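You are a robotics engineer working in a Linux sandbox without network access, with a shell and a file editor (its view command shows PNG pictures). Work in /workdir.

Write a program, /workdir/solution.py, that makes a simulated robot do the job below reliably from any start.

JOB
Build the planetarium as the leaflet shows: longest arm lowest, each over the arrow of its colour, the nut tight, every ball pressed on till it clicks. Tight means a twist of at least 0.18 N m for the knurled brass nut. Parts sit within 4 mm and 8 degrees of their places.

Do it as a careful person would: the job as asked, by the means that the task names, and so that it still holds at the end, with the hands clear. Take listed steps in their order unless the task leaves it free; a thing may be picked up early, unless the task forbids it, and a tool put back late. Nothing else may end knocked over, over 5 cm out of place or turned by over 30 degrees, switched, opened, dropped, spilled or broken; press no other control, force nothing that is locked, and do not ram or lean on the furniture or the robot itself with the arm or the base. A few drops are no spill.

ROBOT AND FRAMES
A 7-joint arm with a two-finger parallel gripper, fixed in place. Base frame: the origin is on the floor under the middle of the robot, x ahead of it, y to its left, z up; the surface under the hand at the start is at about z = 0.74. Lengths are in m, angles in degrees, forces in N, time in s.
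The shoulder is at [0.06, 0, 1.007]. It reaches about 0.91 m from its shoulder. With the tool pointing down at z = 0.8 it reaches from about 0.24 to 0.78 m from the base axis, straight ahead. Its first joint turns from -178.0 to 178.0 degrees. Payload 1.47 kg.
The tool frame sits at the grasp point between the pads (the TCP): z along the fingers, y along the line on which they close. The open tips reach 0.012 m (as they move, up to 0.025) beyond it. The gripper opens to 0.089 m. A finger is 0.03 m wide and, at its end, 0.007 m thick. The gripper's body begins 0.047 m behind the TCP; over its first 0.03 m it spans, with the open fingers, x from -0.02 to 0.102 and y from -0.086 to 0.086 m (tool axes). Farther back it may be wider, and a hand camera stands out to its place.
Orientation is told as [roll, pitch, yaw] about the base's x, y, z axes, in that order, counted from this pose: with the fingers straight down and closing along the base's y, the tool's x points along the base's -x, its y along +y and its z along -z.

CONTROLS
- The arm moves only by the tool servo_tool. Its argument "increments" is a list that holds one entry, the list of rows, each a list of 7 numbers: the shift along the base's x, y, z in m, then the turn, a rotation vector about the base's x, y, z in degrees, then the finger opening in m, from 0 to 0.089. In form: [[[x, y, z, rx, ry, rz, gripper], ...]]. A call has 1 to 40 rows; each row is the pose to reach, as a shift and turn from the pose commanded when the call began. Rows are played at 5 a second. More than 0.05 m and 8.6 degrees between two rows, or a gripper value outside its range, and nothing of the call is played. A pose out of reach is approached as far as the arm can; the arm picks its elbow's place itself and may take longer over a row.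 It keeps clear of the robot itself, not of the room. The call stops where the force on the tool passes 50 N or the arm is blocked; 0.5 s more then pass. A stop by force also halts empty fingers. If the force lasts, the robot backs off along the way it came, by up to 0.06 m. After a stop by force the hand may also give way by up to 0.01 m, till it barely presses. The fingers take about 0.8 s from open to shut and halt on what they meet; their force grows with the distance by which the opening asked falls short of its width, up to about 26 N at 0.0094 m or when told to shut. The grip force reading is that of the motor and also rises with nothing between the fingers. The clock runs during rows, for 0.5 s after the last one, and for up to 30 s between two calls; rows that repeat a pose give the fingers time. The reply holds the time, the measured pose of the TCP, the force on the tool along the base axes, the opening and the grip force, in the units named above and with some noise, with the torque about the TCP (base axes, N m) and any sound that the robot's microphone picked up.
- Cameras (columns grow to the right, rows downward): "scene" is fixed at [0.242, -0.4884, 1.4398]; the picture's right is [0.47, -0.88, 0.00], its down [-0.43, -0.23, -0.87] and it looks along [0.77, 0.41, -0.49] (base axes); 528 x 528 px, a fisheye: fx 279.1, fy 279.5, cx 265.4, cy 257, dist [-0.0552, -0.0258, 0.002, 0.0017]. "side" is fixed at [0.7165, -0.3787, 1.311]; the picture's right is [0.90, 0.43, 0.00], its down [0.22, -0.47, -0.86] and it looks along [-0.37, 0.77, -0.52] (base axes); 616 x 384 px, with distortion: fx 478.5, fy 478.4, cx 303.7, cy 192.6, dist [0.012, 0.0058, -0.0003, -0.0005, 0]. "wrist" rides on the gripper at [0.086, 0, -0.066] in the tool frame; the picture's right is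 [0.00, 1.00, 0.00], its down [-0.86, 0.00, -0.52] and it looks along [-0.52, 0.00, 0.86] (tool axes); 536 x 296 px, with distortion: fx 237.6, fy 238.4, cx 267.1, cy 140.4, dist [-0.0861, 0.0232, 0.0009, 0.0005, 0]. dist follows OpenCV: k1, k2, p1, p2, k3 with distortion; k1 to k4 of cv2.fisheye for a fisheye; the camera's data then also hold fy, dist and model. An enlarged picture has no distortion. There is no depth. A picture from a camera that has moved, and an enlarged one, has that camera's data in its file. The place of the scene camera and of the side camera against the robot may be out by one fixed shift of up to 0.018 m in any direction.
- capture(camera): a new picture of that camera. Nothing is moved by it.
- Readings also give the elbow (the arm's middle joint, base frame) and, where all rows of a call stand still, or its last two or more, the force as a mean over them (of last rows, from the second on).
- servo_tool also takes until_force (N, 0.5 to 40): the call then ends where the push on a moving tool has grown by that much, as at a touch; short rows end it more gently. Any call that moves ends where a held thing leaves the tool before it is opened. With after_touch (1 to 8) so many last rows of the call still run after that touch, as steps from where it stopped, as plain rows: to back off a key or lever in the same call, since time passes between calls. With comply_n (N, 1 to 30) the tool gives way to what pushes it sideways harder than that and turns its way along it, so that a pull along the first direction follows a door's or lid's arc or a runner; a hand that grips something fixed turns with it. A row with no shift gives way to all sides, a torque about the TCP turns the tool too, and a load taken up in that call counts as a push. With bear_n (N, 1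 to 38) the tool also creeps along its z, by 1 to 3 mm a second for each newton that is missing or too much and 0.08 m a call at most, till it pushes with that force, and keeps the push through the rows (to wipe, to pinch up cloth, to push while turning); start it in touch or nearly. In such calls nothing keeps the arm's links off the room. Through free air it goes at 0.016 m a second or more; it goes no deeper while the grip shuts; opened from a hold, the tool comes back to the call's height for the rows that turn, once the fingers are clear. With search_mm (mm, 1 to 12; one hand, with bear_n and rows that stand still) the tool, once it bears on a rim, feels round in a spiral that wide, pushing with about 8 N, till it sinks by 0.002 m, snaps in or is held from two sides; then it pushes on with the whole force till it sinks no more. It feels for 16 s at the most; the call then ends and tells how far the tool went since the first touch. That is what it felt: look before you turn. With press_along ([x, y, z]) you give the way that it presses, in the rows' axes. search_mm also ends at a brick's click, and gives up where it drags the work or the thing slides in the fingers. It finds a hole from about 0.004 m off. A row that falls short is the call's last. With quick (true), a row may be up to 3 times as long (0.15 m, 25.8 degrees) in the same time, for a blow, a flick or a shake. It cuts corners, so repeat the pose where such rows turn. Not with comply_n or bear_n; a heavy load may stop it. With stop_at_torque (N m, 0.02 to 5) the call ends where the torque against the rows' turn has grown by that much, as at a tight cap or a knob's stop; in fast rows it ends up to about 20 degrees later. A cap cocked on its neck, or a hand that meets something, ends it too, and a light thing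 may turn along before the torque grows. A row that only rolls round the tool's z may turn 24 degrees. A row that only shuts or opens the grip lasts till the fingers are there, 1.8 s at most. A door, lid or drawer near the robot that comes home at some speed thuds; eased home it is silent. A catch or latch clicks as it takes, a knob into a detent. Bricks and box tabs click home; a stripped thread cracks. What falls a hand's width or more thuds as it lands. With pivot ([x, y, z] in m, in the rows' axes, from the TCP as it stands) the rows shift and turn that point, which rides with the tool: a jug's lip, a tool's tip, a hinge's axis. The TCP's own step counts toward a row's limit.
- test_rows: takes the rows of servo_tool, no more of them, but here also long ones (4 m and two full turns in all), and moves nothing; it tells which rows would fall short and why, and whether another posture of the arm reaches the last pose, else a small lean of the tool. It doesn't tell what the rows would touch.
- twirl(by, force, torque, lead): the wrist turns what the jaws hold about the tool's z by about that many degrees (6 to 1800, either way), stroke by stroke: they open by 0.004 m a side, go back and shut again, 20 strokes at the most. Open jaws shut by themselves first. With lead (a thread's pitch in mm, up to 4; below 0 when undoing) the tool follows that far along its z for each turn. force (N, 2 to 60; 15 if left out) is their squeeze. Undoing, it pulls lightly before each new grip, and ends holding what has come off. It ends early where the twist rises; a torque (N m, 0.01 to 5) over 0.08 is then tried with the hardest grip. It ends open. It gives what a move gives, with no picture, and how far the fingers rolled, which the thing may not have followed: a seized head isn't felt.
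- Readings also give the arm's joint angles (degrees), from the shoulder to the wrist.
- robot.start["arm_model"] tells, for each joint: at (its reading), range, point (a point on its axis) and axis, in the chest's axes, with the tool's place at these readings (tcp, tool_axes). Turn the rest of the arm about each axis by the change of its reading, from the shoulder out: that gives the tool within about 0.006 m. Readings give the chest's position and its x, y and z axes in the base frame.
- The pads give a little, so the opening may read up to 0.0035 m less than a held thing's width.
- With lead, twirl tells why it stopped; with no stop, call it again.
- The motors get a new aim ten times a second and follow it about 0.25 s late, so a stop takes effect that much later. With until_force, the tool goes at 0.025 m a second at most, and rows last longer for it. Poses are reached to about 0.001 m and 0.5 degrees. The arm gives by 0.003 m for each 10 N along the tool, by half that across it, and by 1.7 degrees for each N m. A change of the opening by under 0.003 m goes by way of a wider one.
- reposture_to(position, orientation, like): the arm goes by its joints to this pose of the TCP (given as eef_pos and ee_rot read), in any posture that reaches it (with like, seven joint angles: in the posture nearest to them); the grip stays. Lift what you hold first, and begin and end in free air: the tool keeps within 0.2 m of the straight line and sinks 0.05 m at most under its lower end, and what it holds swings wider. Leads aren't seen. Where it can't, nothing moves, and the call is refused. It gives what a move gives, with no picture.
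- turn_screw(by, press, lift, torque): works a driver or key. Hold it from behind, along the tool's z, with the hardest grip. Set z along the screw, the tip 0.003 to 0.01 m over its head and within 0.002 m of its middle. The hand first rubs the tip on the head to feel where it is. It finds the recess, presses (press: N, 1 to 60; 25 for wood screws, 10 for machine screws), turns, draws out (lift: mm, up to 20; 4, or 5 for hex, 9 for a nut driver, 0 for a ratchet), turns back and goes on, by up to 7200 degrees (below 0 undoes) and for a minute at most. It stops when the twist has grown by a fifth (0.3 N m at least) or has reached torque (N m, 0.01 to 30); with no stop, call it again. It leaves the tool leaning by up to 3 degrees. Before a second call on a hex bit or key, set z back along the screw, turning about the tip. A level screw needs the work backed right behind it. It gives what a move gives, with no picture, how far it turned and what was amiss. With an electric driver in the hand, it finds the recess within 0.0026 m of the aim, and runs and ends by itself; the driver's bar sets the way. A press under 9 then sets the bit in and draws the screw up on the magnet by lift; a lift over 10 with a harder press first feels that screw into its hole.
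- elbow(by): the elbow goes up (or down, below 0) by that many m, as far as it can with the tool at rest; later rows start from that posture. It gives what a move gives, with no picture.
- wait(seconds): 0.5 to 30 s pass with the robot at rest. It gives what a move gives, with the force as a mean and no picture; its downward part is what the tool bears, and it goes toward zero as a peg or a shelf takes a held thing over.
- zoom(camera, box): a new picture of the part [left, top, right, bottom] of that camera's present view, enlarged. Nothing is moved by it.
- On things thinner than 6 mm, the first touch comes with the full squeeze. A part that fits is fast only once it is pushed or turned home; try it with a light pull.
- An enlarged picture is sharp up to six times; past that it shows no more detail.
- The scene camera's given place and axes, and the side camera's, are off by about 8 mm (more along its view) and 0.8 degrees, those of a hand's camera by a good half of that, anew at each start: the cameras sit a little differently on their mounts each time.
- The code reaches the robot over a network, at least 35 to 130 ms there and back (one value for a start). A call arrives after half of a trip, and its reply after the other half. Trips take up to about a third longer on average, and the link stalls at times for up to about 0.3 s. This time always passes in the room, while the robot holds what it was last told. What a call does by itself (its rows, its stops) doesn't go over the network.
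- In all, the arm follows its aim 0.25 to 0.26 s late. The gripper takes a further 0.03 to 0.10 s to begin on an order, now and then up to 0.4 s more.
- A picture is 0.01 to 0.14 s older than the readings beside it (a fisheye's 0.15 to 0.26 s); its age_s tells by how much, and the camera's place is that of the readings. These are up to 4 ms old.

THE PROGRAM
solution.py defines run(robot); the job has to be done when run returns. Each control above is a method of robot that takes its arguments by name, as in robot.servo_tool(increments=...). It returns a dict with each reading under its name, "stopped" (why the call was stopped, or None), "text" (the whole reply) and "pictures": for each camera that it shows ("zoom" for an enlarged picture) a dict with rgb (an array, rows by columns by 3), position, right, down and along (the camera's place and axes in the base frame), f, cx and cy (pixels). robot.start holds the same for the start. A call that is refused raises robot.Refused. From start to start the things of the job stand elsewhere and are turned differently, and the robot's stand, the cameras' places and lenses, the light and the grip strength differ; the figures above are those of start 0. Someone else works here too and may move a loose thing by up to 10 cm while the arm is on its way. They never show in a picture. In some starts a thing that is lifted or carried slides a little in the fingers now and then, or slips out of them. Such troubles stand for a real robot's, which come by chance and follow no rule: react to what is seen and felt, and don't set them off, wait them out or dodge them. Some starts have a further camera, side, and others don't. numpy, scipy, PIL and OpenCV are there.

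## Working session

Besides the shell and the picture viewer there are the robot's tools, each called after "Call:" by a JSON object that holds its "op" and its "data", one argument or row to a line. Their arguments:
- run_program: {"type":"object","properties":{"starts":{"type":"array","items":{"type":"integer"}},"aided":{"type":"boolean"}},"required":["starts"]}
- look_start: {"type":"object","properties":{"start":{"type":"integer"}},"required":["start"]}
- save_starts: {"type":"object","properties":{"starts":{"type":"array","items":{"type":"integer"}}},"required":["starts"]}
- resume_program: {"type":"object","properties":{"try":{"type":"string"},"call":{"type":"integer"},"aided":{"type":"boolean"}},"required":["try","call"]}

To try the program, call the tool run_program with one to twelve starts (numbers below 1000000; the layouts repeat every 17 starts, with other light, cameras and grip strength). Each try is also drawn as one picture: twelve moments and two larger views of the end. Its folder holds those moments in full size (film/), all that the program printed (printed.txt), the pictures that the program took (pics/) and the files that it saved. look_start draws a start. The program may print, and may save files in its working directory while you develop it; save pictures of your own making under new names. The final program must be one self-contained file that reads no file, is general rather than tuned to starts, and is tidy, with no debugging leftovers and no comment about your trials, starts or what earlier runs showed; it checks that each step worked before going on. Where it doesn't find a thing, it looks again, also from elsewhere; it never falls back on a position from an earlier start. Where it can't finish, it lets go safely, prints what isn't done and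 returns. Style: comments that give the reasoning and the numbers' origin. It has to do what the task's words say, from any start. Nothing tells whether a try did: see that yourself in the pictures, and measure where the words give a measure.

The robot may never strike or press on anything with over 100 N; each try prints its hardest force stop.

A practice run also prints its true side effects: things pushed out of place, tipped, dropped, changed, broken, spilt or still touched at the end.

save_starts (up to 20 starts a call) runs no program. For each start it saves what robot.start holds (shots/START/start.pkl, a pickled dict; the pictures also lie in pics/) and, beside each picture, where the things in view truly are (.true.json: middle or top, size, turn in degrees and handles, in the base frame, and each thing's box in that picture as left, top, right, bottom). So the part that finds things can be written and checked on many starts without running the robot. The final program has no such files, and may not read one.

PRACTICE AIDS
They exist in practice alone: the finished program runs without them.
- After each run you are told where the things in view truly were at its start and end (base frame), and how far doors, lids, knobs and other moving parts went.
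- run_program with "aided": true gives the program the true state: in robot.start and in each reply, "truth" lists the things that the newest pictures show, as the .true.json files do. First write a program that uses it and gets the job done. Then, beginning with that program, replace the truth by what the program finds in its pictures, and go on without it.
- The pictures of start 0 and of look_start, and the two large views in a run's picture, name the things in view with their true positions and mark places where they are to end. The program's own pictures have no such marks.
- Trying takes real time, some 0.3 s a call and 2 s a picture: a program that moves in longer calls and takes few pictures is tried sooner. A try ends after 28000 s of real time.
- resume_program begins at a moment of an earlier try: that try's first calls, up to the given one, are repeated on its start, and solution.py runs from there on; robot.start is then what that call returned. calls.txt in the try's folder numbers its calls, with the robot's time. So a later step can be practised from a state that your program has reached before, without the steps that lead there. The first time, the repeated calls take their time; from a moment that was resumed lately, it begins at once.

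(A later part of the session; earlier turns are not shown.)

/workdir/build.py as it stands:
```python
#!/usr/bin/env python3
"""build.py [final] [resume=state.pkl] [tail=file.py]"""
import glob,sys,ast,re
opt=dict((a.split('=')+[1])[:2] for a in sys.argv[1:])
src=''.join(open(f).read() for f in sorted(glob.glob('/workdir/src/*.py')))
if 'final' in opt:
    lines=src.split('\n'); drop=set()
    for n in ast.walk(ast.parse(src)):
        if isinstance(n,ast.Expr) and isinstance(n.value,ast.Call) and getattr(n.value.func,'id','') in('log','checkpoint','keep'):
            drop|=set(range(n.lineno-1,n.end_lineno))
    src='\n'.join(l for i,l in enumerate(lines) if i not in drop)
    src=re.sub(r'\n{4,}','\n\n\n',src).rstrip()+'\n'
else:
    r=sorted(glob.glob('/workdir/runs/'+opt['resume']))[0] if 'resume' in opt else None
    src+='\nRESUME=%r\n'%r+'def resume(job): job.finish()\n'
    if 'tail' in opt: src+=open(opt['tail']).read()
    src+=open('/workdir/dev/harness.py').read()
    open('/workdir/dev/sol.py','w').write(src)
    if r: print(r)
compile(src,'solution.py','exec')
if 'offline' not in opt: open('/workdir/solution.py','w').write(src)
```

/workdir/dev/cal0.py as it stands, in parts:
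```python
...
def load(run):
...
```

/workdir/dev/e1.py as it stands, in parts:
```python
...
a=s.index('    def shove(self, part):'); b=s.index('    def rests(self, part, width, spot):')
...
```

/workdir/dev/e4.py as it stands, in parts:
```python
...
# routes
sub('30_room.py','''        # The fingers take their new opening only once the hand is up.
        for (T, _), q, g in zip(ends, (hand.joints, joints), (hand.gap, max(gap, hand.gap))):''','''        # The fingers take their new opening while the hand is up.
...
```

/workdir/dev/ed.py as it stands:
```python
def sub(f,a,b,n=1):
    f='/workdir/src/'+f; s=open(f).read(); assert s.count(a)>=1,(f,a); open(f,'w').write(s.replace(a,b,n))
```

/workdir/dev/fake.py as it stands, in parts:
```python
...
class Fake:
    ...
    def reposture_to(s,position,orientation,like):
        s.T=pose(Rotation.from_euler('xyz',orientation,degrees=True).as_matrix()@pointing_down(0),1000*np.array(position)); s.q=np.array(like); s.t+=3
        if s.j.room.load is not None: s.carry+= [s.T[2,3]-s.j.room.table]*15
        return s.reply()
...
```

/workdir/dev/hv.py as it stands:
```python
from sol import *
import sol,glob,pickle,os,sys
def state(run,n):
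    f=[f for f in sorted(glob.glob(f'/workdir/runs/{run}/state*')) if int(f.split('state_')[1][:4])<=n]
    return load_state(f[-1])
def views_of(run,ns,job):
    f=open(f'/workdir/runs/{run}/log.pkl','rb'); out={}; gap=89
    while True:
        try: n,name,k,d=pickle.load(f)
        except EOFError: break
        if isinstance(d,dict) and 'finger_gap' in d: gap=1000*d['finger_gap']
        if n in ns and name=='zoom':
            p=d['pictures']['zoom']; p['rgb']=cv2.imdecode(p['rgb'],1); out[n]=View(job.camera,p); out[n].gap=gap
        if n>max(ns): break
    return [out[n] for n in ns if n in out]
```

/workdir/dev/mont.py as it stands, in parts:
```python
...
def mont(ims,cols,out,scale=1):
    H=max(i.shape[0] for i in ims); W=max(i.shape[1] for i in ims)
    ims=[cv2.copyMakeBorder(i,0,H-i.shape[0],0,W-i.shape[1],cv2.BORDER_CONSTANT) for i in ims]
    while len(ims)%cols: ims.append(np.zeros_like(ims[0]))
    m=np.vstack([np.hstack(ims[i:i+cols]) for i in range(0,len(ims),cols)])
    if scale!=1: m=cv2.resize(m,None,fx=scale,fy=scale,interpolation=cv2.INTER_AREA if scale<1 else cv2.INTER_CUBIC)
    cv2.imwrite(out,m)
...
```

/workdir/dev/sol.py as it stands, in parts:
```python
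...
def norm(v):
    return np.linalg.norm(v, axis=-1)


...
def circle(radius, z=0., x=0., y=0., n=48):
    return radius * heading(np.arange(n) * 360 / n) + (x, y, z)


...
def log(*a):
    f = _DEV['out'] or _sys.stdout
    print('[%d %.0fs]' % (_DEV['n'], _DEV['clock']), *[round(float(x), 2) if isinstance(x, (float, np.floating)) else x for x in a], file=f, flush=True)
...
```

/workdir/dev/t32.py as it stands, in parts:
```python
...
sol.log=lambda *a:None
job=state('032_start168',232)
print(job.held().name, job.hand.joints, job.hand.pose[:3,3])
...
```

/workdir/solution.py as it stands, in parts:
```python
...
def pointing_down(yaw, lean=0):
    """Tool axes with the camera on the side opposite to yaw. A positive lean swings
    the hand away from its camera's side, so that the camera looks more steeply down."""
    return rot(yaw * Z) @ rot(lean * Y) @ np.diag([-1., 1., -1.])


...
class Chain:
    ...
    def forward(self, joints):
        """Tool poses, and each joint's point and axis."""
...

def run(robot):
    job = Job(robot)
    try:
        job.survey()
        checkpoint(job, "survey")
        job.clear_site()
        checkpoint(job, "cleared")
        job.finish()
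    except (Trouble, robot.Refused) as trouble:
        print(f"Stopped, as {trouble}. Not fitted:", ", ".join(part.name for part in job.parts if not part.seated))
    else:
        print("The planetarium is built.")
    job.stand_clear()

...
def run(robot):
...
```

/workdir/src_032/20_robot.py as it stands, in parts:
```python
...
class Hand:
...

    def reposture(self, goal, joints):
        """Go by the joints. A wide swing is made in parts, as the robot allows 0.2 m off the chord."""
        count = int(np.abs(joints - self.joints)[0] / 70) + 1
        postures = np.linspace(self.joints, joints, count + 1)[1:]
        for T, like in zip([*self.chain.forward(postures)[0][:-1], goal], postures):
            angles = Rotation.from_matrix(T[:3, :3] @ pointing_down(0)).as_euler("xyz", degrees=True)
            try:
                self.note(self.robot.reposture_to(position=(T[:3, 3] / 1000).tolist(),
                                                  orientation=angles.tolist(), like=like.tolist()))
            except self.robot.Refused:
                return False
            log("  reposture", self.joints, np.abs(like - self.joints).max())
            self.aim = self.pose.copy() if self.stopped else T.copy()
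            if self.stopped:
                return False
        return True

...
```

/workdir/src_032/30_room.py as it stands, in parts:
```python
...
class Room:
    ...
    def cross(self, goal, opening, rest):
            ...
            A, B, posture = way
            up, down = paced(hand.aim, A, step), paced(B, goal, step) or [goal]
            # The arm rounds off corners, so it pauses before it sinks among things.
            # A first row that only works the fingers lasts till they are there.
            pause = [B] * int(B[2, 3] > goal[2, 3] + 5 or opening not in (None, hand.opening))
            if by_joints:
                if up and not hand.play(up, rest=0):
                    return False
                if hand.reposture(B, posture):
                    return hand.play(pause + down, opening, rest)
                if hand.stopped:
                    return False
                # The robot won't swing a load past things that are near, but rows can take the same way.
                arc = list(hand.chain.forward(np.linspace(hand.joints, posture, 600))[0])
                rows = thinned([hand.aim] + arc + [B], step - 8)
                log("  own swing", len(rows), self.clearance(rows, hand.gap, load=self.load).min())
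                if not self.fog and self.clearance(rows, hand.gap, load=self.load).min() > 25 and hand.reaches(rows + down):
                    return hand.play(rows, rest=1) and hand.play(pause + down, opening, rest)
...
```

View /workdir/v/a.png

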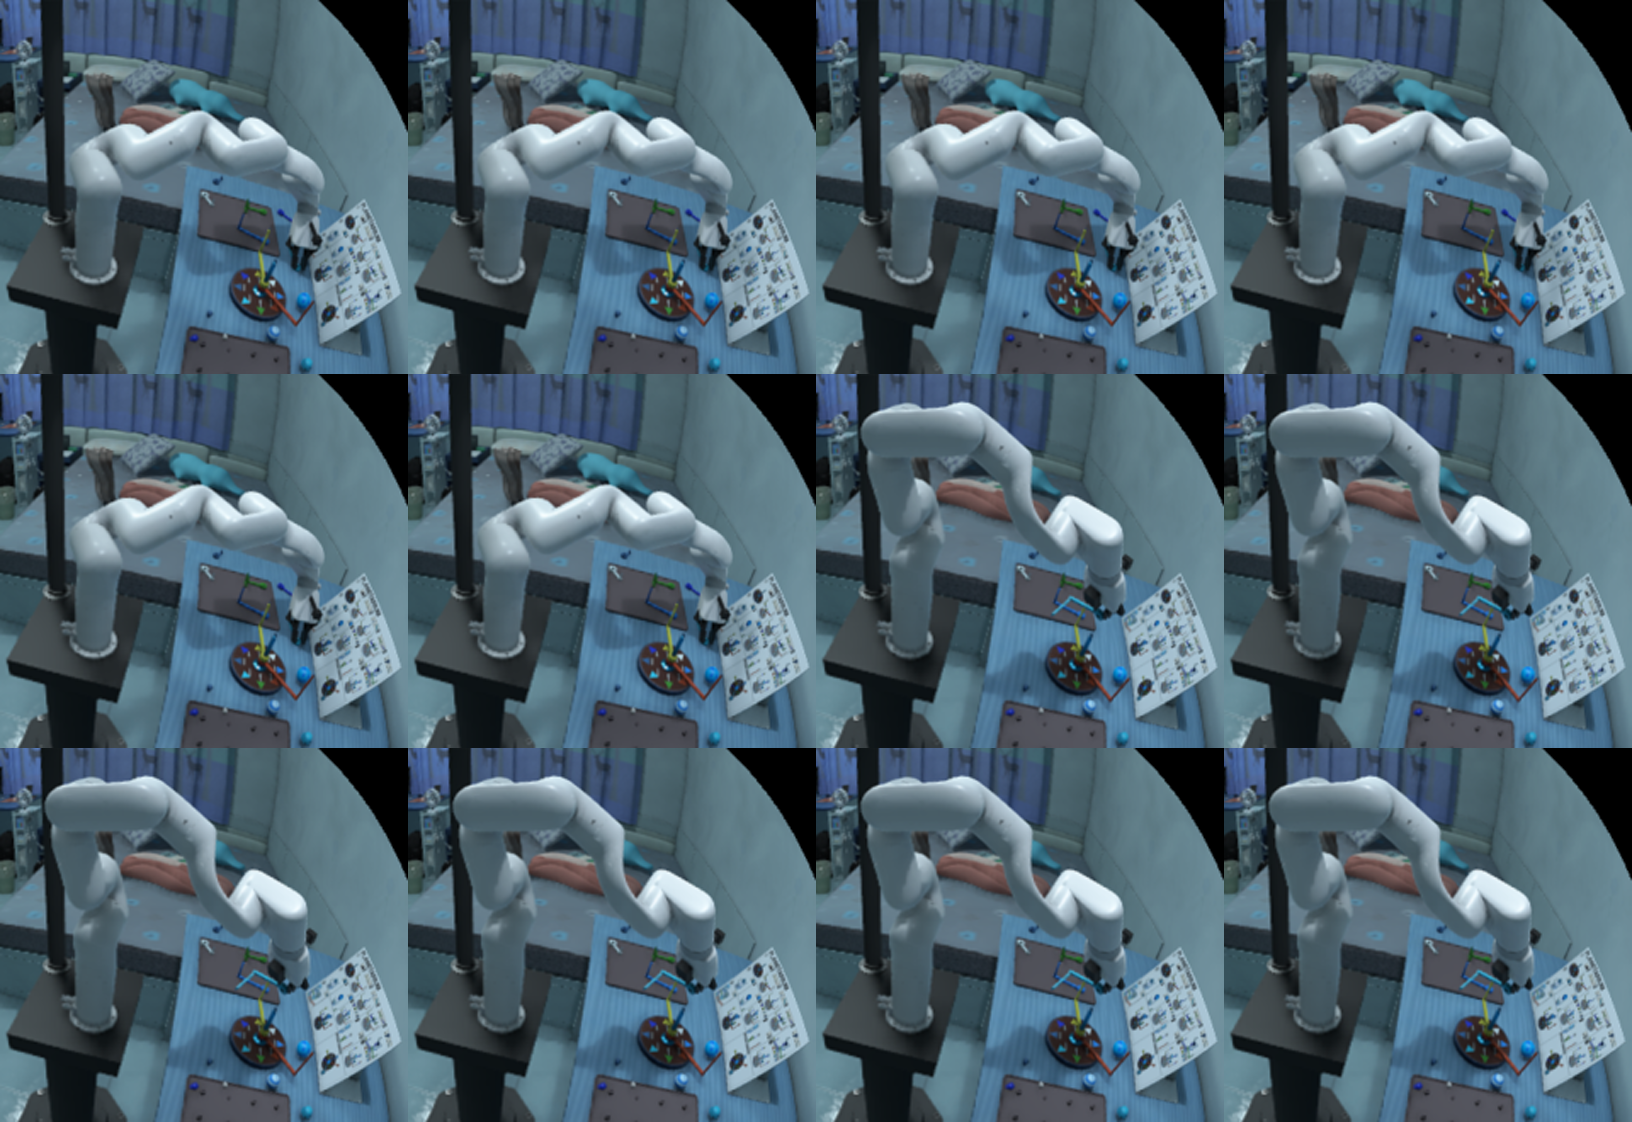

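```bash
cd /workdir/dev; cat > t33.py <<'E'
from hv import *
job=state('032_start168',232)
qa=job.hand.joints; qb=np.array([-5.264,-15.658,0,139.216,39.635,41.468,-77.928])
Q=np.linspace(qa,qb,9)[1:]; P=job.hand.chain.forward(Q)[0]
calls=[dict(position=(T[:3,3]/1000).tolist(),orientation=Rotation.from_matrix(T[:3,:3]@pointing_down(0)).as_euler("xyz",degrees=True).tolist(),like=q.tolist()) for T,q in zip(P,Q)]
open('/workdir/solution.py','w').write('''def run(robot):
    robot.capture(camera="wrist")
    for k in %r:
        r=robot.reposture_to(**k)
        print(r["clock"],r["eef_pos"],r["force"],r["ft_torque"],r["finger_gap"])
        robot.capture(camera="wrist")
'''%calls)
E
python3 t33.py
```

```text
(no output)
```

Call:
{"op": "resume_program", "data": {
  "try": "032_start168",
  "call": 231
}}

```text
start 168: the program ran to its end; ended at 324 s after 17 calls; force stops 0; side effects: pl saturn arm is still touched; picture: runs/035_start168/film.png
truly, at the start (base frame, m): star chart base middle [0.526, 0.038, 0.809], turned -89.0 degrees; blue planet arm middle [0.361, 0.066, 0.793], turned -117.0 degrees; teal planet arm middle [0.413, 0.289, 0.793], turned 137.0 degrees; yellow planet arm middle [0.675, 0.246, 0.781], turned 97.0 degrees; flat planet ring middle [0.509, -0.305, 0.758], turned -90.0 degrees; orange planet arm middle [0.544, 0.175, 0.775], turned -170.0 degrees; red planet arm middle [0.695, 0.459, 0.769], turned -34.0 degrees; green planet arm middle [0.547, 0.431, 0.771], turned 177.0 degrees; white planet arm middle [0.36, 0.428, 0.763], turned -59.0 degrees; brown planet arm middle [0.405, 0.589, 0.751], turned 56.0 degrees; blue planet middle [0.465, -0.044, 0.751], turned -5.0 degrees; teal planet middle [0.319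, -0.375, 0.754], turned -133.0 degrees; yellow planet middle [0.657, -0.036, 0.757], turned 89.0 degrees; orange planet middle [0.561, -0.098, 0.76], turned 98.0 degrees; red planet middle [0.348, -0.157, 0.754], turned 154.0 degrees; green planet middle [0.519, -0.406, 0.75], turned 13.0 degrees
truly, at the end (base frame, m): star chart base middle [0.526, 0.038, 0.809], turned -89.0 degrees; blue planet arm middle [0.577, -0.01, 0.826], turned -44.0 degrees; teal planet arm middle [0.526, 0.101, 0.831], turned 91.0 degrees; yellow planet arm middle [0.48, -0.01, 0.99], turned -134.0 degrees; flat planet ring middle [0.509, -0.305, 0.758], turned -90.0 degrees; orange planet arm middle [0.523, 0.287, 0.781], turned 160.0 degrees; red planet arm middle [0.695, 0.459, 0.769], turned -34.0 degrees; green planet arm middle [0.547, 0.431, 0.771], turned 177.0 degrees; white planet arm middle [0.36, 0.428, 0.763], turned -59.0 degrees; brown planet arm middle [0.405, 0.589, 0.751], turned 56.0 degrees; blue planet middle [0.373, -0.487, 0.752], turned -55.0 degrees; teal planet middle [0.319, -0.375, 0.754], turned -133.0 degrees; yellow planet middle [0.67, -0.17, 0.757], turned 29.0 degrees; orange planet middle [0.561, -0.098, 0.76], turned 98.0 degrees; red planet middle [0.348, -0.157, 0.754], turned 154.0 degrees; green planet middle [0.519, -0.406, 0.75], turned 13.0 degrees
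313.9 [0.6675, 0.174, 0.8348] [0.2, -0.6, 0.4] [-0.02, -0.01, 0.02] 0.0281
316.0 [0.6503, 0.156, 0.8597] [0.1, -0.4, -0.4] [-0.02, 0.01, 0.02] 0.0281
317.5 [0.632, 0.1388, 0.886] [1.5, -0.9, -0.1] [0.0, 0.01, 0.0] 0.0281
318.8 [0.6117, 0.1212, 0.9129] [-0.2, 0.4, -1.0] [0.02, -0.03, -0.02] 0.0281
320.0 [0.5906, 0.1005, 0.9374] [0.9, 0.3, 0.7] [0.01, 0.0, -0.01] 0.0281
321.3 [0.5676, 0.0785, 0.9571] [0.4, 0.1, -0.1] [0.01, 0.01, -0.03] 0.0281
322.6 [0.5424, 0.0535, 0.9718] [-0.2, 0.6, -0.1] [0.04, -0.02, 0.04] 0.0281
324.0 [0.5146, 0.0264, 0.9801] [0.2, -0.2, -0.2] [0.0, -0.02, 0.02] 0.0281
```

```bash
cd /workdir; python3 build.py; cd dev; python3 -c "
import cv2,glob
from mont import mont
ims=[cv2.imread(f) for f in sorted(glob.glob('../runs/035_start168/pics/*wrist*.png'))][-9:]
mont(ims,3,'/workdir/v/a.png',.8)"
```

```text
(no output)
```

View /workdir/v/a.png

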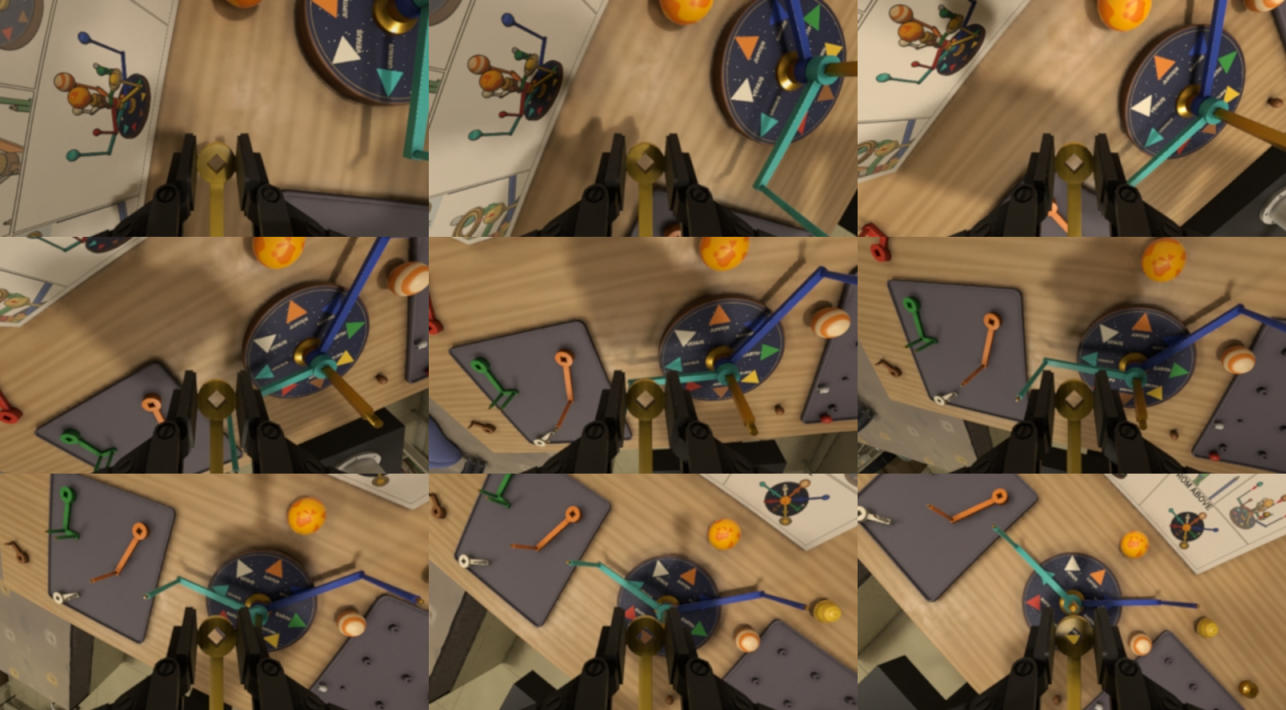

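```bash
cd /workdir/dev; cat > t34.py <<'E'
import pickle,glob,numpy as np
np.set_printoptions(precision=0,suppress=True,linewidth=200)
R=[]
for run in sorted(glob.glob('/workdir/runs/032*')):
    f=open(run+'/log.pkl','rb'); prev=None
    while True:
        try: n,name,k,d=pickle.load(f)
        except EOFError: break
        if isinstance(d,dict) and 'clock' in d and 'joint angles' in d:
            if name=='reposture_to' and prev is not None:
                R.append((run[-3:],n,d['clock']-prev[1]['clock'],np.array(d['joint angles'])-prev[1]['joint angles'],d['grip_force']>5,prev[0],np.linalg.norm(np.subtract(d['eef_pos'],prev[1]['eef_pos']))*1000))
            prev=name,d
        elif isinstance(d,dict) and 'clock' in d and prev is None: print(d.keys()); raise SystemExit
pickle.dump(R,open('/tmp/t34.pkl','wb'))
R=[r for r in R if r[5] in('servo_tool','reposture_to')]
print(len(R))
import cv2
im=np.full((600,900,3),255,np.uint8)
for r in R: cv2.circle(im,(int(np.abs(r[3]).max()*2.6),int(600-r[2]*50)),2 if (r[0],r[1])!=('168',232) else 7,(0,0,255) if r[4] else (255,0,0),-1)
cv2.imwrite('/workdir/v/a.png',im)
E
python3 t34.py
```

```text
578
```

View /workdir/v/a.png

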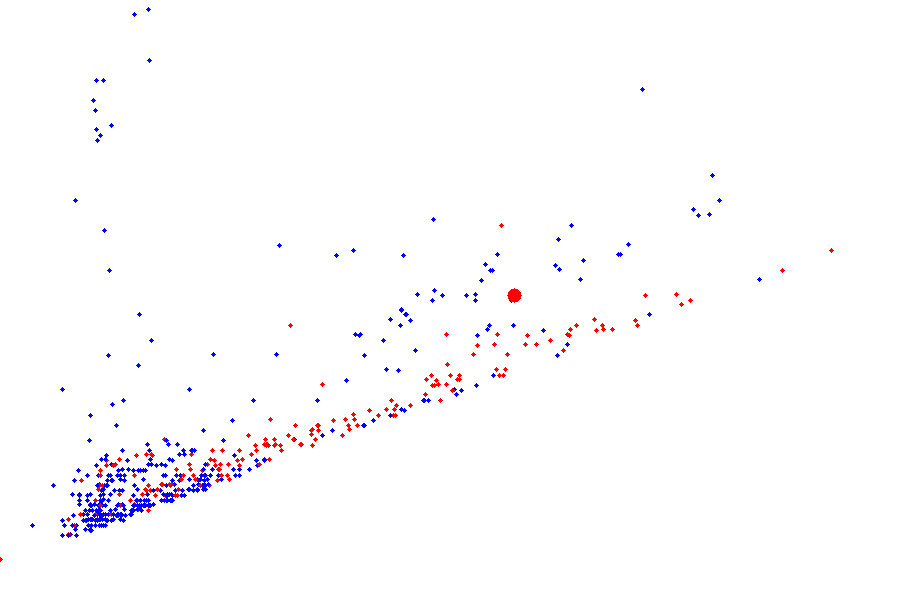

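```bash
cd /workdir/dev; cat > e1.py <<'E'
from ed import sub
sub('20_robot.py','''    def reposture(self, goal, joints):
        """Go by the joints. A wide swing is made in parts, as the robot allows 0.2 m off the chord."""
        count = int(np.abs(joints - self.joints)[0] / 70) + 1
''','''    def reposture(self, goal, joints, stride):
        """Go by the joints, in parts in which none turns by more than the stride,
        nor the first by more than 70 degrees, as the robot allows 0.2 m off the chord."""
        swivel = np.abs(joints - self.joints)
        count = int(max(swivel[0] / 70, swivel.max() / stride)) + 1
''')
sub('30_room.py','''                if hand.reposture(B, posture):
''','''                # The robot picks its own way between two postures, so with a long load they lie close together.
                if hand.reposture(B, posture, 40 if self.load is not None and norm(self.load[:, :2]).max() > 50 else 360):
''')
E
python3 e1.py; cat tail.py; cd ..; python3 build.py resume=032_start168/state_0231* tail=dev/tail.py
```

```text
def resume(job):
    for part in [p for p in job.parts if not p.seated][:2]: job.fit_on(part)
/workdir/runs/032_start168/state_0231_held_yellow_arm.pkl
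```

Call:
{"op": "resume_program", "data": {
  "try": "032_start168",
  "call": 231
}}

```text
start 168: the program ran to its end; ended at 416 s after 65 calls; force stops 0; side effects: none; picture: runs/036_start168/film.png
truly, at the start (base frame, m): star chart base middle [0.526, 0.038, 0.809], turned -89.0 degrees; blue planet arm middle [0.361, 0.066, 0.793], turned -117.0 degrees; teal planet arm middle [0.413, 0.289, 0.793], turned 137.0 degrees; yellow planet arm middle [0.675, 0.246, 0.781], turned 97.0 degrees; flat planet ring middle [0.509, -0.305, 0.758], turned -90.0 degrees; orange planet arm middle [0.544, 0.175, 0.775], turned -170.0 degrees; red planet arm middle [0.695, 0.459, 0.769], turned -34.0 degrees; green planet arm middle [0.547, 0.431, 0.771], turned 177.0 degrees; white planet arm middle [0.36, 0.428, 0.763], turned -59.0 degrees; brown planet arm middle [0.405, 0.589, 0.751], turned 56.0 degrees; blue planet middle [0.465, -0.044, 0.751], turned -5.0 degrees; teal planet middle [0.319, -0.375, 0.754], turned -133.0 degrees; yellow planet middle [0.657, -0.036, 0.757], turned 89.0 degrees; orange planet middle [0.561, -0.098, 0.76], turned 98.0 degrees; red planet middle [0.348, -0.157, 0.754], turned 154.0 degrees; green planet middle [0.519, -0.406, 0.75], turned 13.0 degrees
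truly, at the end (base frame, m): star chart base middle [0.526, 0.038, 0.809], turned -89.0 degrees; blue planet arm middle [0.575, -0.01, 0.827], turned -44.0 degrees; teal planet arm middle [0.525, 0.099, 0.833], turned 92.0 degrees; yellow planet arm middle [0.488, -0.001, 0.839], turned -134.0 degrees; flat planet ring middle [0.509, -0.305, 0.758], turned -90.0 degrees; orange planet arm middle [0.574, 0.039, 0.844], turned 1.0 degrees; red planet arm middle [0.695, 0.459, 0.769], turned -34.0 degrees; green planet arm middle [0.547, 0.431, 0.771], turned 177.0 degrees; white planet arm middle [0.36, 0.428, 0.763], turned -59.0 degrees; brown planet arm middle [0.405, 0.589, 0.751], turned 56.0 degrees; blue planet middle [0.373, -0.487, 0.752], turned -55.0 degrees; teal planet middle [0.319, -0.375, 0.754], turned -133.0 degrees; yellow planet middle [0.67, -0.17, 0.757], turned 29.0 degrees; orange planet middle [0.561, -0.098, 0.76], turned 98.0 degrees; red planet middle [0.348, -0.157, 0.754], turned 154.0 degrees; green planet middle [0.519, -0.406, 0.75], turned 13.0 degrees
```

```bash
cd /workdir; python3 build.py; cut -c1-130 runs/036_start168/out.txt | head -50
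```

```text
[232 0s] grip yellow arm 0.98 [-14.55   0.11  29.08] [0.09 0.09 1.38] [ 0.22 -0.16 -0.34] 27.9
[232 0s] parking [650.37 166.26 740.13] 2.56 0.0 8.19 0.0 90.25
[232 0s] parking [650.37 166.26 740.13] 2.56 0.0 8.19 0.0 -59.75
[232 0s] parking [377.37 271.26 746.13] 2.62 0.48 9.21 0.0 0.25
[232 0s] parking [377.37 313.26 746.13] 2.84 0.71 9.49 0.0 -29.75
[232 0s] parking [377.37 313.26 746.13] 2.84 1.02 10.09 0.0 60.25
[232 0s] parking [608.37 166.26 740.13] 2.94 0.19 8.96 0.0 -29.75
[232 0s] parking [440.37 376.26 746.13] 3.31 0.77 10.07 0.0 -89.75
[235 327s]   lower [ 0.38  0.74 -0.43] [ 0.24  0.27 -0.46]
[236 330s]   <servo_tool> stopped in row 9: the force on the tool changed by as much as was asked; the commanded pose now lies on 
[236 330s]   lower [0.78 1.74 1.27] [0.3 0.4 0.9]
[241 336s] review []
[242 336s] confirm yellow arm 0.95 [650.93 167.94 738.36] [-0.22 -0.01 -0.04] [-0.    0.04 -0.01]
[242 336s] plan yellow arm True 5.5 3.3 28 42.0 42 [-14.35  -0.    29.42] lean 33.0
[245 340s] confirm yellow arm 0.95 [651.07 168.   738.5 ] [0.14 0.06 0.14] [0.01 0.04 0.01]
[247 344s]   lower [-1.   -0.38  0.41] [0.43 0.45 0.17]
[248 345s]   at grasp [ 0.   -0.18 -0.29] [ 0.   0.1 -0.6]
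[249 346s]   shut 28.0 [ 0.03 -0.01  0.2 ]
[252 352s]   reposture [ 23.2  37.1  -2.5  79.5 -16.2  75.3  90.6] 0.42
[253 354s]   reposture [16.7 26.3 -1.  91.7 -5.4 68.2 57.5] 0.67
[254 355s]   reposture [ 11.   15.8  -0.5 103.8   6.   61.2  23.2] 0.75
[255 357s]   reposture [  4.4   5.3   0.9 115.6  17.1  54.6 -10.2] 1.73
[256 358s]   reposture [  1.5  -5.2  -1.4 127.5  28.3  47.9 -43.7] 1.06
[257 360s]   reposture [ -3.3 -15.8  -1.8 139.4  38.9  41.1 -76.9] 1.87
[259 362s] grip yellow arm 0.93 [-14.69   0.07  29.85] [0.13 0.05 0.83] [-0.1   0.02  0.3 ] 28.0
[260 362s] chart 0.99 [526.18  37.94 740.15] [-0.27 -0.02  0.  ] [ 0.   -0.   -0.06]
[267 369s]   over seat [-0.47 -0.08 84.11] 0.58
[268 371s]   <servo_tool> stopped in row 6: the force on the tool changed by as much as was asked; the commanded pose now lies on 
[268 371s]   lower [-0.17 -0.58 68.71] [-0.9 -0.4  0.6]
[269 373s]   rubbed [  0.02   0.1  -11.11] [-0.7  0.1 -0.7]
[271 377s]   <servo_tool> stopped in row 14: the force on the tool changed by as much as was asked; the commanded pose now lies on
[271 377s]   lower [-0.1   0.1   1.51] [-0.2  -2.6   3.56]
[274 381s] chart 0.99 [526.29  37.9  740.16] [ 0.1  -0.04  0.01] [ 0.   -0.   -0.03]
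[275 381s] check yellow arm 0.87 [0.07 0.08 0.82] [ 0.09  0.16 -0.19]
[278 385s] review []
[279 385s] confirm orange arm 0.98 [565.98 271.27 746.27] [-0.54  0.18 -0.06] [-0.28 -0.1  -0.05]
[279 385s] plan orange arm True 3.3 0.01 28 42.0 42 [-0.02 -0.   25.97] lean 0.0
[282 391s] confirm orange arm 0.98 [565.94 271.35 746.55] [-0.03  0.09  0.29] [-0.07  0.05 -0.02]
[284 395s]   lower [-0.17  0.44 -0.33] [ 0.17 -0.02  0.19]
[284 395s]   at grasp [-0.17  0.44 -0.33] [ 0.17 -0.02  0.19]
[285 396s]   shut 27.8 [ 0.04 -0.15  0.11]
[289 406s] grip orange arm 0.88 [-0.33  0.08 26.88] [-0.05  0.11  1.24] [ 0.03  0.44 -0.91] 27.8
[290 406s] chart 1.0 [526.    37.67 740.16] [-0.28 -0.23 -0.  ] [-0.    0.    0.06]
[291 408s]   over seat [-0.03  0.28 72.56] 0.08
[292 412s]   <servo_tool> stopped in row 17: the force on the tool changed by as much as was asked; the commanded pose now lies on
[292 412s]   lower [-0.13  0.18  3.26] [-0.6 -0.2  0.7]
[295 416s] chart 0.99 [526.09  37.71 740.16] [0.09 0.04 0.  ] [-0.    0.   -0.01]
[296 416s] check orange arm 0.82 [-0.    0.13  0.94] [-0.17 -0.21  0.01]
[296 416s] end; real 137.12
```

```bash
cd /workdir; python3 build.py final; wc solution.py; n=$(grep -n "clearance and paths" solution.py | cut -d: -f1); sed -n "1,420p" solution.py
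```

```text
  2862  19875 154939 solution.py
"""Builds the planetarium in the order of its leaflet.

Everything is found with the hand camera. Its mounting error is first measured on the
star chart's arrows. A sweep over the table then gives a map of the parts and of what is
in the way. Each part is looked at again just before it is gripped, measured in the hand,
and brought down on its place with a limit on the force.
"""
from itertools import islice, product

import cv2
import numpy as np
from scipy import ndimage
from scipy.spatial import ConvexHull
from scipy.spatial.transform import Rotation

X, Y, Z = np.eye(3)


class Trouble(Exception):
    """A step did not work out; the message says which."""


class Impasse(Trouble):
    """All the ways round a trouble have been tried."""


# ------------------------------------------------------------------ geometry
# Lengths are in mm and angles in degrees; poses are 4 x 4 matrices.

def rot(vector):
    return Rotation.from_rotvec(np.radians(vector)).as_matrix()


def rotvec(matrix):
    return np.degrees(Rotation.from_matrix(matrix).as_rotvec())


def pose(turn=np.eye(3), place=(0, 0, 0)):
    T = np.eye(4)
    T[:3, :3], T[:3, 3] = turn, place
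    return T


def inverse(T):
    return pose(T[:3, :3].T, -T[:3, :3].T @ T[:3, 3])


def apply(T, points):
    return np.asarray(points, float) @ T[:3, :3].T + T[:3, 3]


def shifted(T, by):
    return pose(T[:3, :3], T[:3, 3] + by)


def norm(v):
    return np.linalg.norm(v, axis=-1)


def unit(v):
    return v / np.maximum(norm(v), 1e-12)[..., None]


def either_way(*amounts):
    return [0] + [sign * amount for amount in amounts for sign in (1, -1)]


def wrap(angle):
    return (angle + 180) % 360 - 180


def bearing(v):
    return np.degrees(np.arctan2(v[..., 1], v[..., 0]))


def heading(angle):
    a = np.radians(angle)
    return np.stack([np.cos(a), np.sin(a), np.zeros_like(a)], -1)


def angle_between(a, b):
    return np.degrees(np.arccos(np.clip((unit(a) * unit(b)).sum(-1), -1, 1)))


def tilt_of(T):
    return angle_between(T[:3, 2], Z)


def swing(a, b):
    """The shortest turn that takes direction a to direction b."""
    axis = np.cross(a, b)
    if norm(axis) < 1e-9:
        axis = np.cross(a, X if abs(unit(a)[0]) < 0.9 else Y)
    return rot(unit(axis) * angle_between(a, b))


def apart(A, B):
    """Distance and angle between two poses."""
    return norm(A[:3, 3] - B[:3, 3]), norm(rotvec(B[:3, :3] @ A[:3, :3].T))


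def between(A, B, share):
    turn = rot(share * rotvec(B[:3, :3] @ A[:3, :3].T)) @ A[:3, :3]
    return pose(turn, A[:3, 3] + share * (B[:3, 3] - A[:3, 3]))


def pointing_down(yaw, lean=0):
    """Tool axes with the camera on the side opposite to yaw. A positive lean swings
    the hand away from its camera's side, so that the camera looks more steeply down."""
    return rot(yaw * Z) @ rot(lean * Y) @ np.diag([-1., 1., -1.])


def circle(radius, z=0., x=0., y=0., n=48):
    return radius * heading(np.arange(n) * 360 / n) + (x, y, z)


def cylinder(radius, low, high, x=0., y=0.):
    return np.vstack([circle(radius, low, x, y), circle(radius, high, x, y)])


def corners(x0, x1, y0, y1, z0, z1):
    return np.array([[x, y, z] for x in (x0, x1) for y in (y0, y1) for z in (z0, z1)], float)


def beads(a, b, radius, spacing=None):
    """A rod as a row of spheres (x, y, z, radius), for clearance sums."""
    a, b = np.asarray(a, float), np.asarray(b, float)
    n = int(np.ceil(norm(b - a) / (spacing or radius))) + 1
    return with_radius(np.linspace(a, b, n), radius)


def with_radius(points, radius):
    points = np.atleast_2d(points)
    return np.column_stack([points, np.full(len(points), radius)])


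def moved(T, spheres):
    return np.column_stack([apply(T, spheres[:, :3]), spheres[:, 3]])



# ------------------------------------------------------------------ the kit
# Sizes were measured in enlarged pictures. A part has solids (convex point sets, whose
# outlines show in a picture), marks (polygons on its faces) and beads (for clearance).

ARMS = ("blue", "teal", "yellow", "orange", "red", "green", "white", "brown")   # longest first
ARROWS = ("green", "blue", "orange", "white", "teal", "red", "brown", "yellow")  # anticlockwise
RADIUS = {"sun": 24, "red": 9, "green": 11, "white": 10.5, "brown": 8, "moon": 6.5,     # in the leaflet's order
          "blue": 12.5, "teal": 13, "yellow": 16, "orange": 19}
CHART, COLLAR, POST_TOP = 18, 34, 138.5     # heights over the table
HUB = 12                                    # height of an arm's hub, and of the nut's rim
RISER = 7                                   # thickness of the rod that carries a pin
TRAY_FLOOR, TRAY_RIM = 6, 8.5

# A hue is the red and the blue share of a colour, in per cent; shadows hardly change it.
# These were measured with the white balance that gives the arrows the hues listed here.
ARROW_HUE = {"green": (28.1, 23), "blue": (24.2, 47.9), "orange": (55.1, 13.6), "white": (38.6, 26.9),
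             "teal": (21.9, 35.3), "red": (60.9, 16.9), "brown": (48.6, 19.3), "yellow": (48.9, 12.6)}
# Two hues span a range: the flat arms pale in sheen and glare, and the balls are patterned.
ARM_HUE = {"blue": ((23, 49.5), (28, 43)), "teal": ((22, 36.5), (26, 34.2)), "yellow": ((47, 15.7), (50, 11.4)),
           "orange": ((51.5, 17.3), (57, 12)), "red": ((58, 18.5), (67, 13)), "green": ((26, 22.4), (29, 23.2)),
           "white": ((36.5, 29.3), (39.3, 26.4)), "brown": ((47, 21.1), (51, 17))}
BALL_HUE = {"sun": ((56, 10), (61, 5)), "orange": ((45, 21), (57.5, 11)), "yellow": ((50.3, 12), (52, 10)),
            "teal": ((25.5, 34), (20, 37)), "blue": ((26.5, 43), (24.4, 46.5)), "green": ((23, 36), (27, 21)),
            "white": ((39.3, 26.5), (41, 24.5)), "red": ((61, 16.5), (67.5, 12.2)),
            "brown": ((48.8, 19.2), (52, 16)), "moon": ((37.8, 28.7), (36.5, 30.2))}
WOOD, SLATE, PAPER = (43.8, 22.5), (36.9, 31.1), (38.2, 27.8)


class Part:
    """top is the radius and height of the circle by which a part is known from above."""
    pose = None         # on the table or on the model
    grip = None         # in the tool frame, while it is held
    seated = False
    oriented = False    # whether it has been seen which way a ball's stub points
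    tumbled = False     # whether it may have fallen or been knocked, and so lie in any attitude
    misses = ()         # the tool poses at which taking it has failed lately
    tracks = ()         # the lines along which it was to be pushed
    ups = (Z,)          # roughly which of its directions may point up when it lies on level ground
    graze = 1.2         # how far the fingertips keep off the ground when they take it
    slant = 5           # so many degrees of tilt at setting down weigh as one unit of a plan's cost
    length, hole = 0, 0             # of an arm's beam; the radius of the opening through it
    merit, leads = 1., ()           # how surely it was seen, and where else it may be
    ruled_out = np.empty((0, 4))    # spheres in which a close look did not find it
    pale = False        # whether only its lightness tells it from a shadow or the tray
    shapes, marks = (), ()
    placed = None, None             # the last pose for which the beads were placed, and the result
    roughness = 0.7     # how far its edges may lie off those of the model, in a good fit

    def solids(self, eye):
        return self.shapes

    def cover(self, eye):
        """What of it hides other things."""
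        return self.solids(eye)

    def spheres(self):
        if self.placed[0] is not self.pose:
            self.placed = self.pose, moved(self.pose, self.beads)
        return self.placed[1]

    def height(self, turn):
        """Of its origin, when it touches level ground in that attitude."""
        return -(np.vstack(self.shapes) @ turn[2]).min()

    def skin(self):
        """Points spread evenly and in no order over its surface, and the normals there."""
        hulls, random = [ConvexHull(solid) for solid in self.shapes], np.random.default_rng(0)
        faces = np.vstack([hull.points[hull.simplices] for hull in hulls])
        areas = norm(np.cross(faces[:, 1] - faces[:, 0], faces[:, 2] - faces[:, 0]))
        chosen = random.choice(len(faces), 500, p=areas / areas.sum())
        points = (random.dirichlet((1, 1, 1), 500)[..., None] * faces[chosen]).sum(1)
        normals = np.vstack([hull.equations[:, :3] for hull in hulls])[chosen]
        outer = np.all([((points + normals / 2) @ hull.equations[:, :3].T + hull.equations[:, 3]).max(1) > 0 for hull in hulls], 0)
        outer &= norm(points[:, :2]) >= self.hole
        return points[outer], normals[outer]

    def attitudes(self):
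        """The turns in which it rests: near each of the ups, the one with its middle lowest."""
        body = np.vstack(self.shapes) - self.beads[:, :3].mean(0)
        cones = [directions(1.5, up, 27) for up in self.ups[1:]]
        return [np.eye(3)] + [swing(cone[(body @ cone.T).min(0).argmax()], Z) for cone in cones]

    def holds(self):
        """Where it can be pinched: cost, point, closing direction, width, and how far past the point the tips go."""
        radius, height = self.top
        return [(6 * abs(way @ self.pose[2, :3]), 0.6 * height * Z, way, 2 * radius, 6) for way in self.diameters()]

    def diameters(self):
        """Directions across a round part's axis, in its own frame, starting from the level one."""
        up = self.pose[2, :3]
        turns = range(0, 180, 15) if norm(up[:2]) < 0.17 else (0, 8, -8, 20, -20)
        return [rot(turn * Z) @ unit(np.cross(Z, up) + 1e-6 * X) for turn in turns]


class Chart(Part):
    """The base: origin on the table under the post, x towards the green arrow."""
    name = "star chart"
    arrow = np.array([[56.96, -14.27, CHART], [83.26, 0, CHART], [56.96, 14.27, CHART]])
    beads = with_radius(np.vstack([circle(r, 4, n=r // 2) for r in (22, 37, 52, 67, 80)]), 12)

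    def __init__(self):
        self.marks = [self.arrow @ rot(45 * k * Z).T for k in range(8)]

    def cover(self, eye):
        """The arrows and the wooden rim. A part may lie on the rest, and shows well there."""
        rim = corners(85, 90, -9, 9, 0, CHART)
        return self.marks + [rim @ rot(yaw * Z).T for yaw in np.arange(32) * 11.25]


class Post(Part):
    name = "post"
    shapes = (cylinder(22, CHART, 26), cylinder(14, CHART, COLLAR),
              corners(-5, 5, -5, 5, COLLAR, 126.4), cylinder(4, 126, POST_TOP))
    beads = np.vstack([beads((0, 0, COLLAR), (0, 0, 123), 7, 4), beads((0, 0, 128), (0, 0, POST_TOP - 3), 4),
                       with_radius(circle(13, 24, n=10), 10)])

    def __init__(self, chart):
        self.chart = chart

    @property
    def pose(self):
        return self.chart.pose


class Arm(Part):
    """Origin in the middle of the hub's underside, x along the beam."""
    ups, hole = (Z, Y, -Y, -Z), 6.5

    def __init__(self, colour):
        self.name, self.colour, self.level = colour + " arm", colour, ARMS.index(colour)
        self.length, self.hue, self.top = 146 - 15 * self.level, ARM_HUE[colour], (14, HUB)
        self.arrow, self.pale = 45 * ARROWS.index(colour), colour == "white"
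        # The risers bring all planets' pins to one height. A pin is given by its foot.
        self.pins = {colour: np.array([self.length, 0, 100. - HUB * self.level])}
        # The beam comes in pieces, so that one which passes behind the camera can be left out.
        self.shapes = [cylinder(14, 0, HUB)]
        self.shapes += [corners(x, min(x + 62, self.length + 5), -5, 5, 1, 7) for x in range(10, self.length, 55)]
        self.beads = [with_radius(circle(8, 6, n=10), 6.5)]
        self.beads += [beads((14, y, 4), (self.length + 3, y, 4), 3.5, 5) for y in (-2, 2)]
        if colour == "green":
            self.pins["moon"] = np.array([self.length, 29, 44.])
            self.shapes.append(corners(self.length - 5, self.length + 5, 0, 34, 1, 7))
            self.beads.append(beads((self.length, 0, 4), (self.length, 30, 4), 5.3, 4))
        for x, y, z in self.pins.values():
            self.shapes += [cylinder(RISER / 2, 7, z, x, y),
                            np.vstack([cylinder(1.75, z, z + 4.8, x, y), circle(0.8, z + 6, x, y)])]
            self.beads.append(beads((x, y, 7), (x, y, z + 3), 3.8))
        self.beads = np.vstack(self.beads)
        # The square hole is cut so that the arm points along its arrow.
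        self.marks = [circle(5.2 * 2 ** 0.5, HUB, n=4) @ rot((45 - self.arrow) * Z).T]

    def holds(self):
        """The hub is best: it gives the deepest hold, and a push from the post goes straight through it.
        The others are for an arm that lies far out, among other things or overturned."""
        length = self.length
        holds = [(abs(turn) / 60, 8 * Z, heading(90 + turn), 28, 6.8) for turn in (0, 20, -20, 40, -40)]
        holds += [(1, (r, 0, 6), Y, 10, 5) for r in (47, 31, 70, 96, 125) if r < length - 4]
        holds += [(2, (x, y, min(z - 1, 24)), heading(turn), RISER, 6) for x, y, z in self.pins.values()
                  for turn in range(0, 180, 30)]
        if tilt_of(self.pose) < 30:
            return holds
        holds += [(1, (0, 0, 6), Z, HUB, 10)] + [(1, (r, 0, 4), Z, 6, 8) for r in (47, 70, 96) if r < length - 20]
        holds += [(1, (length, 24, 4), X, 10, 6)] * ("moon" in self.pins)
        level = self.diameters()[0]
        level = level * np.sign(level[0]) if abs(level[0]) > 0.9 else X
        holds += [(1.5 + up / 50, (x, y, up), level, RISER, 6) for x, y, z in self.pins.values()
                  for up in {min(z - 1, most) for most in (24, 36, 60)}]
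        holds += [(0, (length + 5, 0, 4) - (length + 19) / 2 * level, level, length + 19, 8)] * (length < 60)      # end to end
        # Only if the fingers close along the beam can a lean of the hand roll it upright.
        return [(cost + 8 * abs(way[1]), point, way, *rest) for cost, point, way, *rest in holds]


class Nut(Part):
    """Origin in the middle of its underside."""
    name, hue, top, roughness = "nut", ((51.3, 12), (55, 7.6)), (15, HUB), 1.6     # it is fluted
    pins, ups = {"sun": np.array([0, 0, 19.5])}, (Z, X, X - Z)
    shapes = (cylinder(14.7, 0, HUB), cylinder(6, HUB, 19.5), cylinder(1.75, 19.5, 24.5))
    beads = np.vstack([with_radius(circle(8.5, 6, n=10), 7), with_radius((0, 0, 18), 7)])

    def holds(self):
        """If it has toppled, it can at a pinch be taken from any side, between its outermost points."""
        holds, middle = super().holds(), HUB / 2 * Z
        for turn in range(30, 180, 30) if tilt_of(self.pose) > 20 else ():
            way = rot(turn * self.pose[2, :3]) @ self.diameters()[0]
            spread = (np.vstack(self.shapes) - middle) @ way
            holds.append((5, middle + (spread.max() + spread.min()) / 2 * way, way, round(np.ptp(spread)), 9))
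        return holds


class Ring(Part):
    """Origin in the middle of its underside."""
    name, hue, top, hole, pale = "ring", (43, 22.5), (28, 4), 16.5, True
    shapes = (cylinder(28, 0, 4),)
    marks = (circle(16.5, 4),)
    beads = with_radius(circle(24, 2, n=30), 4.5)
    graze = 0           # lying flat, it leaves the pads little to hold


class Ball(Part):
    """Origin at the centre; the stub with the hole points along -z, once that has been seen."""
    slant = 12

    def __init__(self, colour):
        self.colour, self.radius, self.hue = colour, RADIUS[colour], BALL_HUE[colour]
        self.top, self.pale = (self.radius, 0), colour in ("white", "moon", "orange")
        self.name = colour if colour in ("sun", "moon") else colour + " planet"
        self.depth = np.sqrt(self.radius ** 2 - 25) + 4     # from the centre to the stub's end
        self.shapes = [cylinder(5, -self.depth, 4 - self.depth)]
        self.beads = np.array([[0, 0, 0, self.radius], [0, 0, 4 - self.depth, 5]])
        # Circles round the stub's axis: radius, how far out, and whether their face looks out or back.
        self.rims = [(5, self.depth, 1), (2.2, self.depth, 1)]
        self.waist = 0                                      # how far below the centre it is widest
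        if colour == "yellow":                              # has a flange for the ring
            self.rims += [(18.5, 4.3, 1), (18.5, 2, -1)]
            self.waist = 3.1
            self.shapes.append(cylinder(18.5, -4.3, -2))
            self.top = (17.5, 0)
            self.beads = np.vstack([self.beads, with_radius(circle(15.5, -3.1, n=16), 3)])

    def solids(self, eye):
        share = (self.radius / norm(eye)) ** 2
        limb = circle(self.radius * np.sqrt(1 - share), n=72) @ swing(Z, eye).T + share * eye
        return [limb] + self.shapes if self.oriented else [limb]

    def skin(self):
        normals = np.random.default_rng(0).permutation(directions(14))
        return self.radius * normals, normals

    def height(self, turn):
        return max(self.radius, super().height(turn))

    def holds(self):
        """Best is to close across the stub's axis, so that leaning the hand can right the ball.
        The other holds serve only to bring it out of a tight spot."""
        up = self.pose[2, :3]
        ways = [heading(yaw) for yaw in range(0, 180, 15)] if norm(up[:2]) < 0.17 else [
            rot(turn * up) @ unit(np.cross(Z, up)) for turn in either_way(8, 20, 35, 50, 70) + [90]]
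        holds = []
        for way in ways:
            ahead, behind = (max(self.radius, (np.vstack(self.shapes) @ side).max()) for side in (way, -way))
            point = -self.waist * (Z - way[2] * way) + (ahead - behind) / 2 * way
            holds.append((6 * abs(way[2]), point, way, round(ahead + behind), min(0.5 * self.radius + 3, 10)))
        return holds


class Tray(Part):
    """A shallow tray; origin on the table under its middle, x along its longer side."""

    def __init__(self, name, width, pegs):
        self.name, self.half = name, np.array([145, width / 2])
        x, y = self.half
        self.marks = [np.array([[-x, -y, 8], [x, -y, 8], [x, y, 8], [-x, y, 8]])]
        self.beads = np.reshape([[(x, y, 8, 6.5), (x, y, 17, 2.5)] for x, y in pegs], (-1, 4))


class Leaflet(Part):
    """Origin in the middle of its lower edge; it leans back along y."""
    name = "leaflet"
    slope = np.array([0, np.cos(np.radians(62)), np.sin(np.radians(62))])
    marks = (np.array([-205 * X, 205 * X, 205 * X + 300 * slope, -205 * X + 300 * slope]),)
    beads = with_radius(np.arange(-210, 211, 15)[:, None] * X + 12 * np.cross(slope, X), 15)
    beads = (beads + np.outer(np.arange(10, 311, 15), [*slope, 0])[:, None]).reshape(-1, 4)

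    def cover(self, eye):
        """In tiles, since a solid hides all that is farther than its nearest corner."""
        tile = np.array([0 * X, 66 * X, 66 * X + 50 * self.slope, 50 * self.slope])
        return [tile + x * X + up * self.slope for x in range(-231, 231, 66) for up in range(0, 300, 50)]


class Heap(Part):
    """Something of unknown shape, to be kept clear of."""
    pose = np.eye(4)

    def __init__(self, merit):
        self.merit = merit
        self.clear()

    def clear(self):
        self.beads = np.empty((0, 4))Traceback (most recent call last):
  File "/workdir/build.py", line 20, in <module>
    compile(src,'solution.py','exec')
    ~~~~~~~^^^^^^^^^^^^^^^^^^^^^^^^^^
  File "solution.py", line 786
    log("no way into", goal[:3, 3])
IndentationError: expected an indented block after 'if' statement on line 785
```

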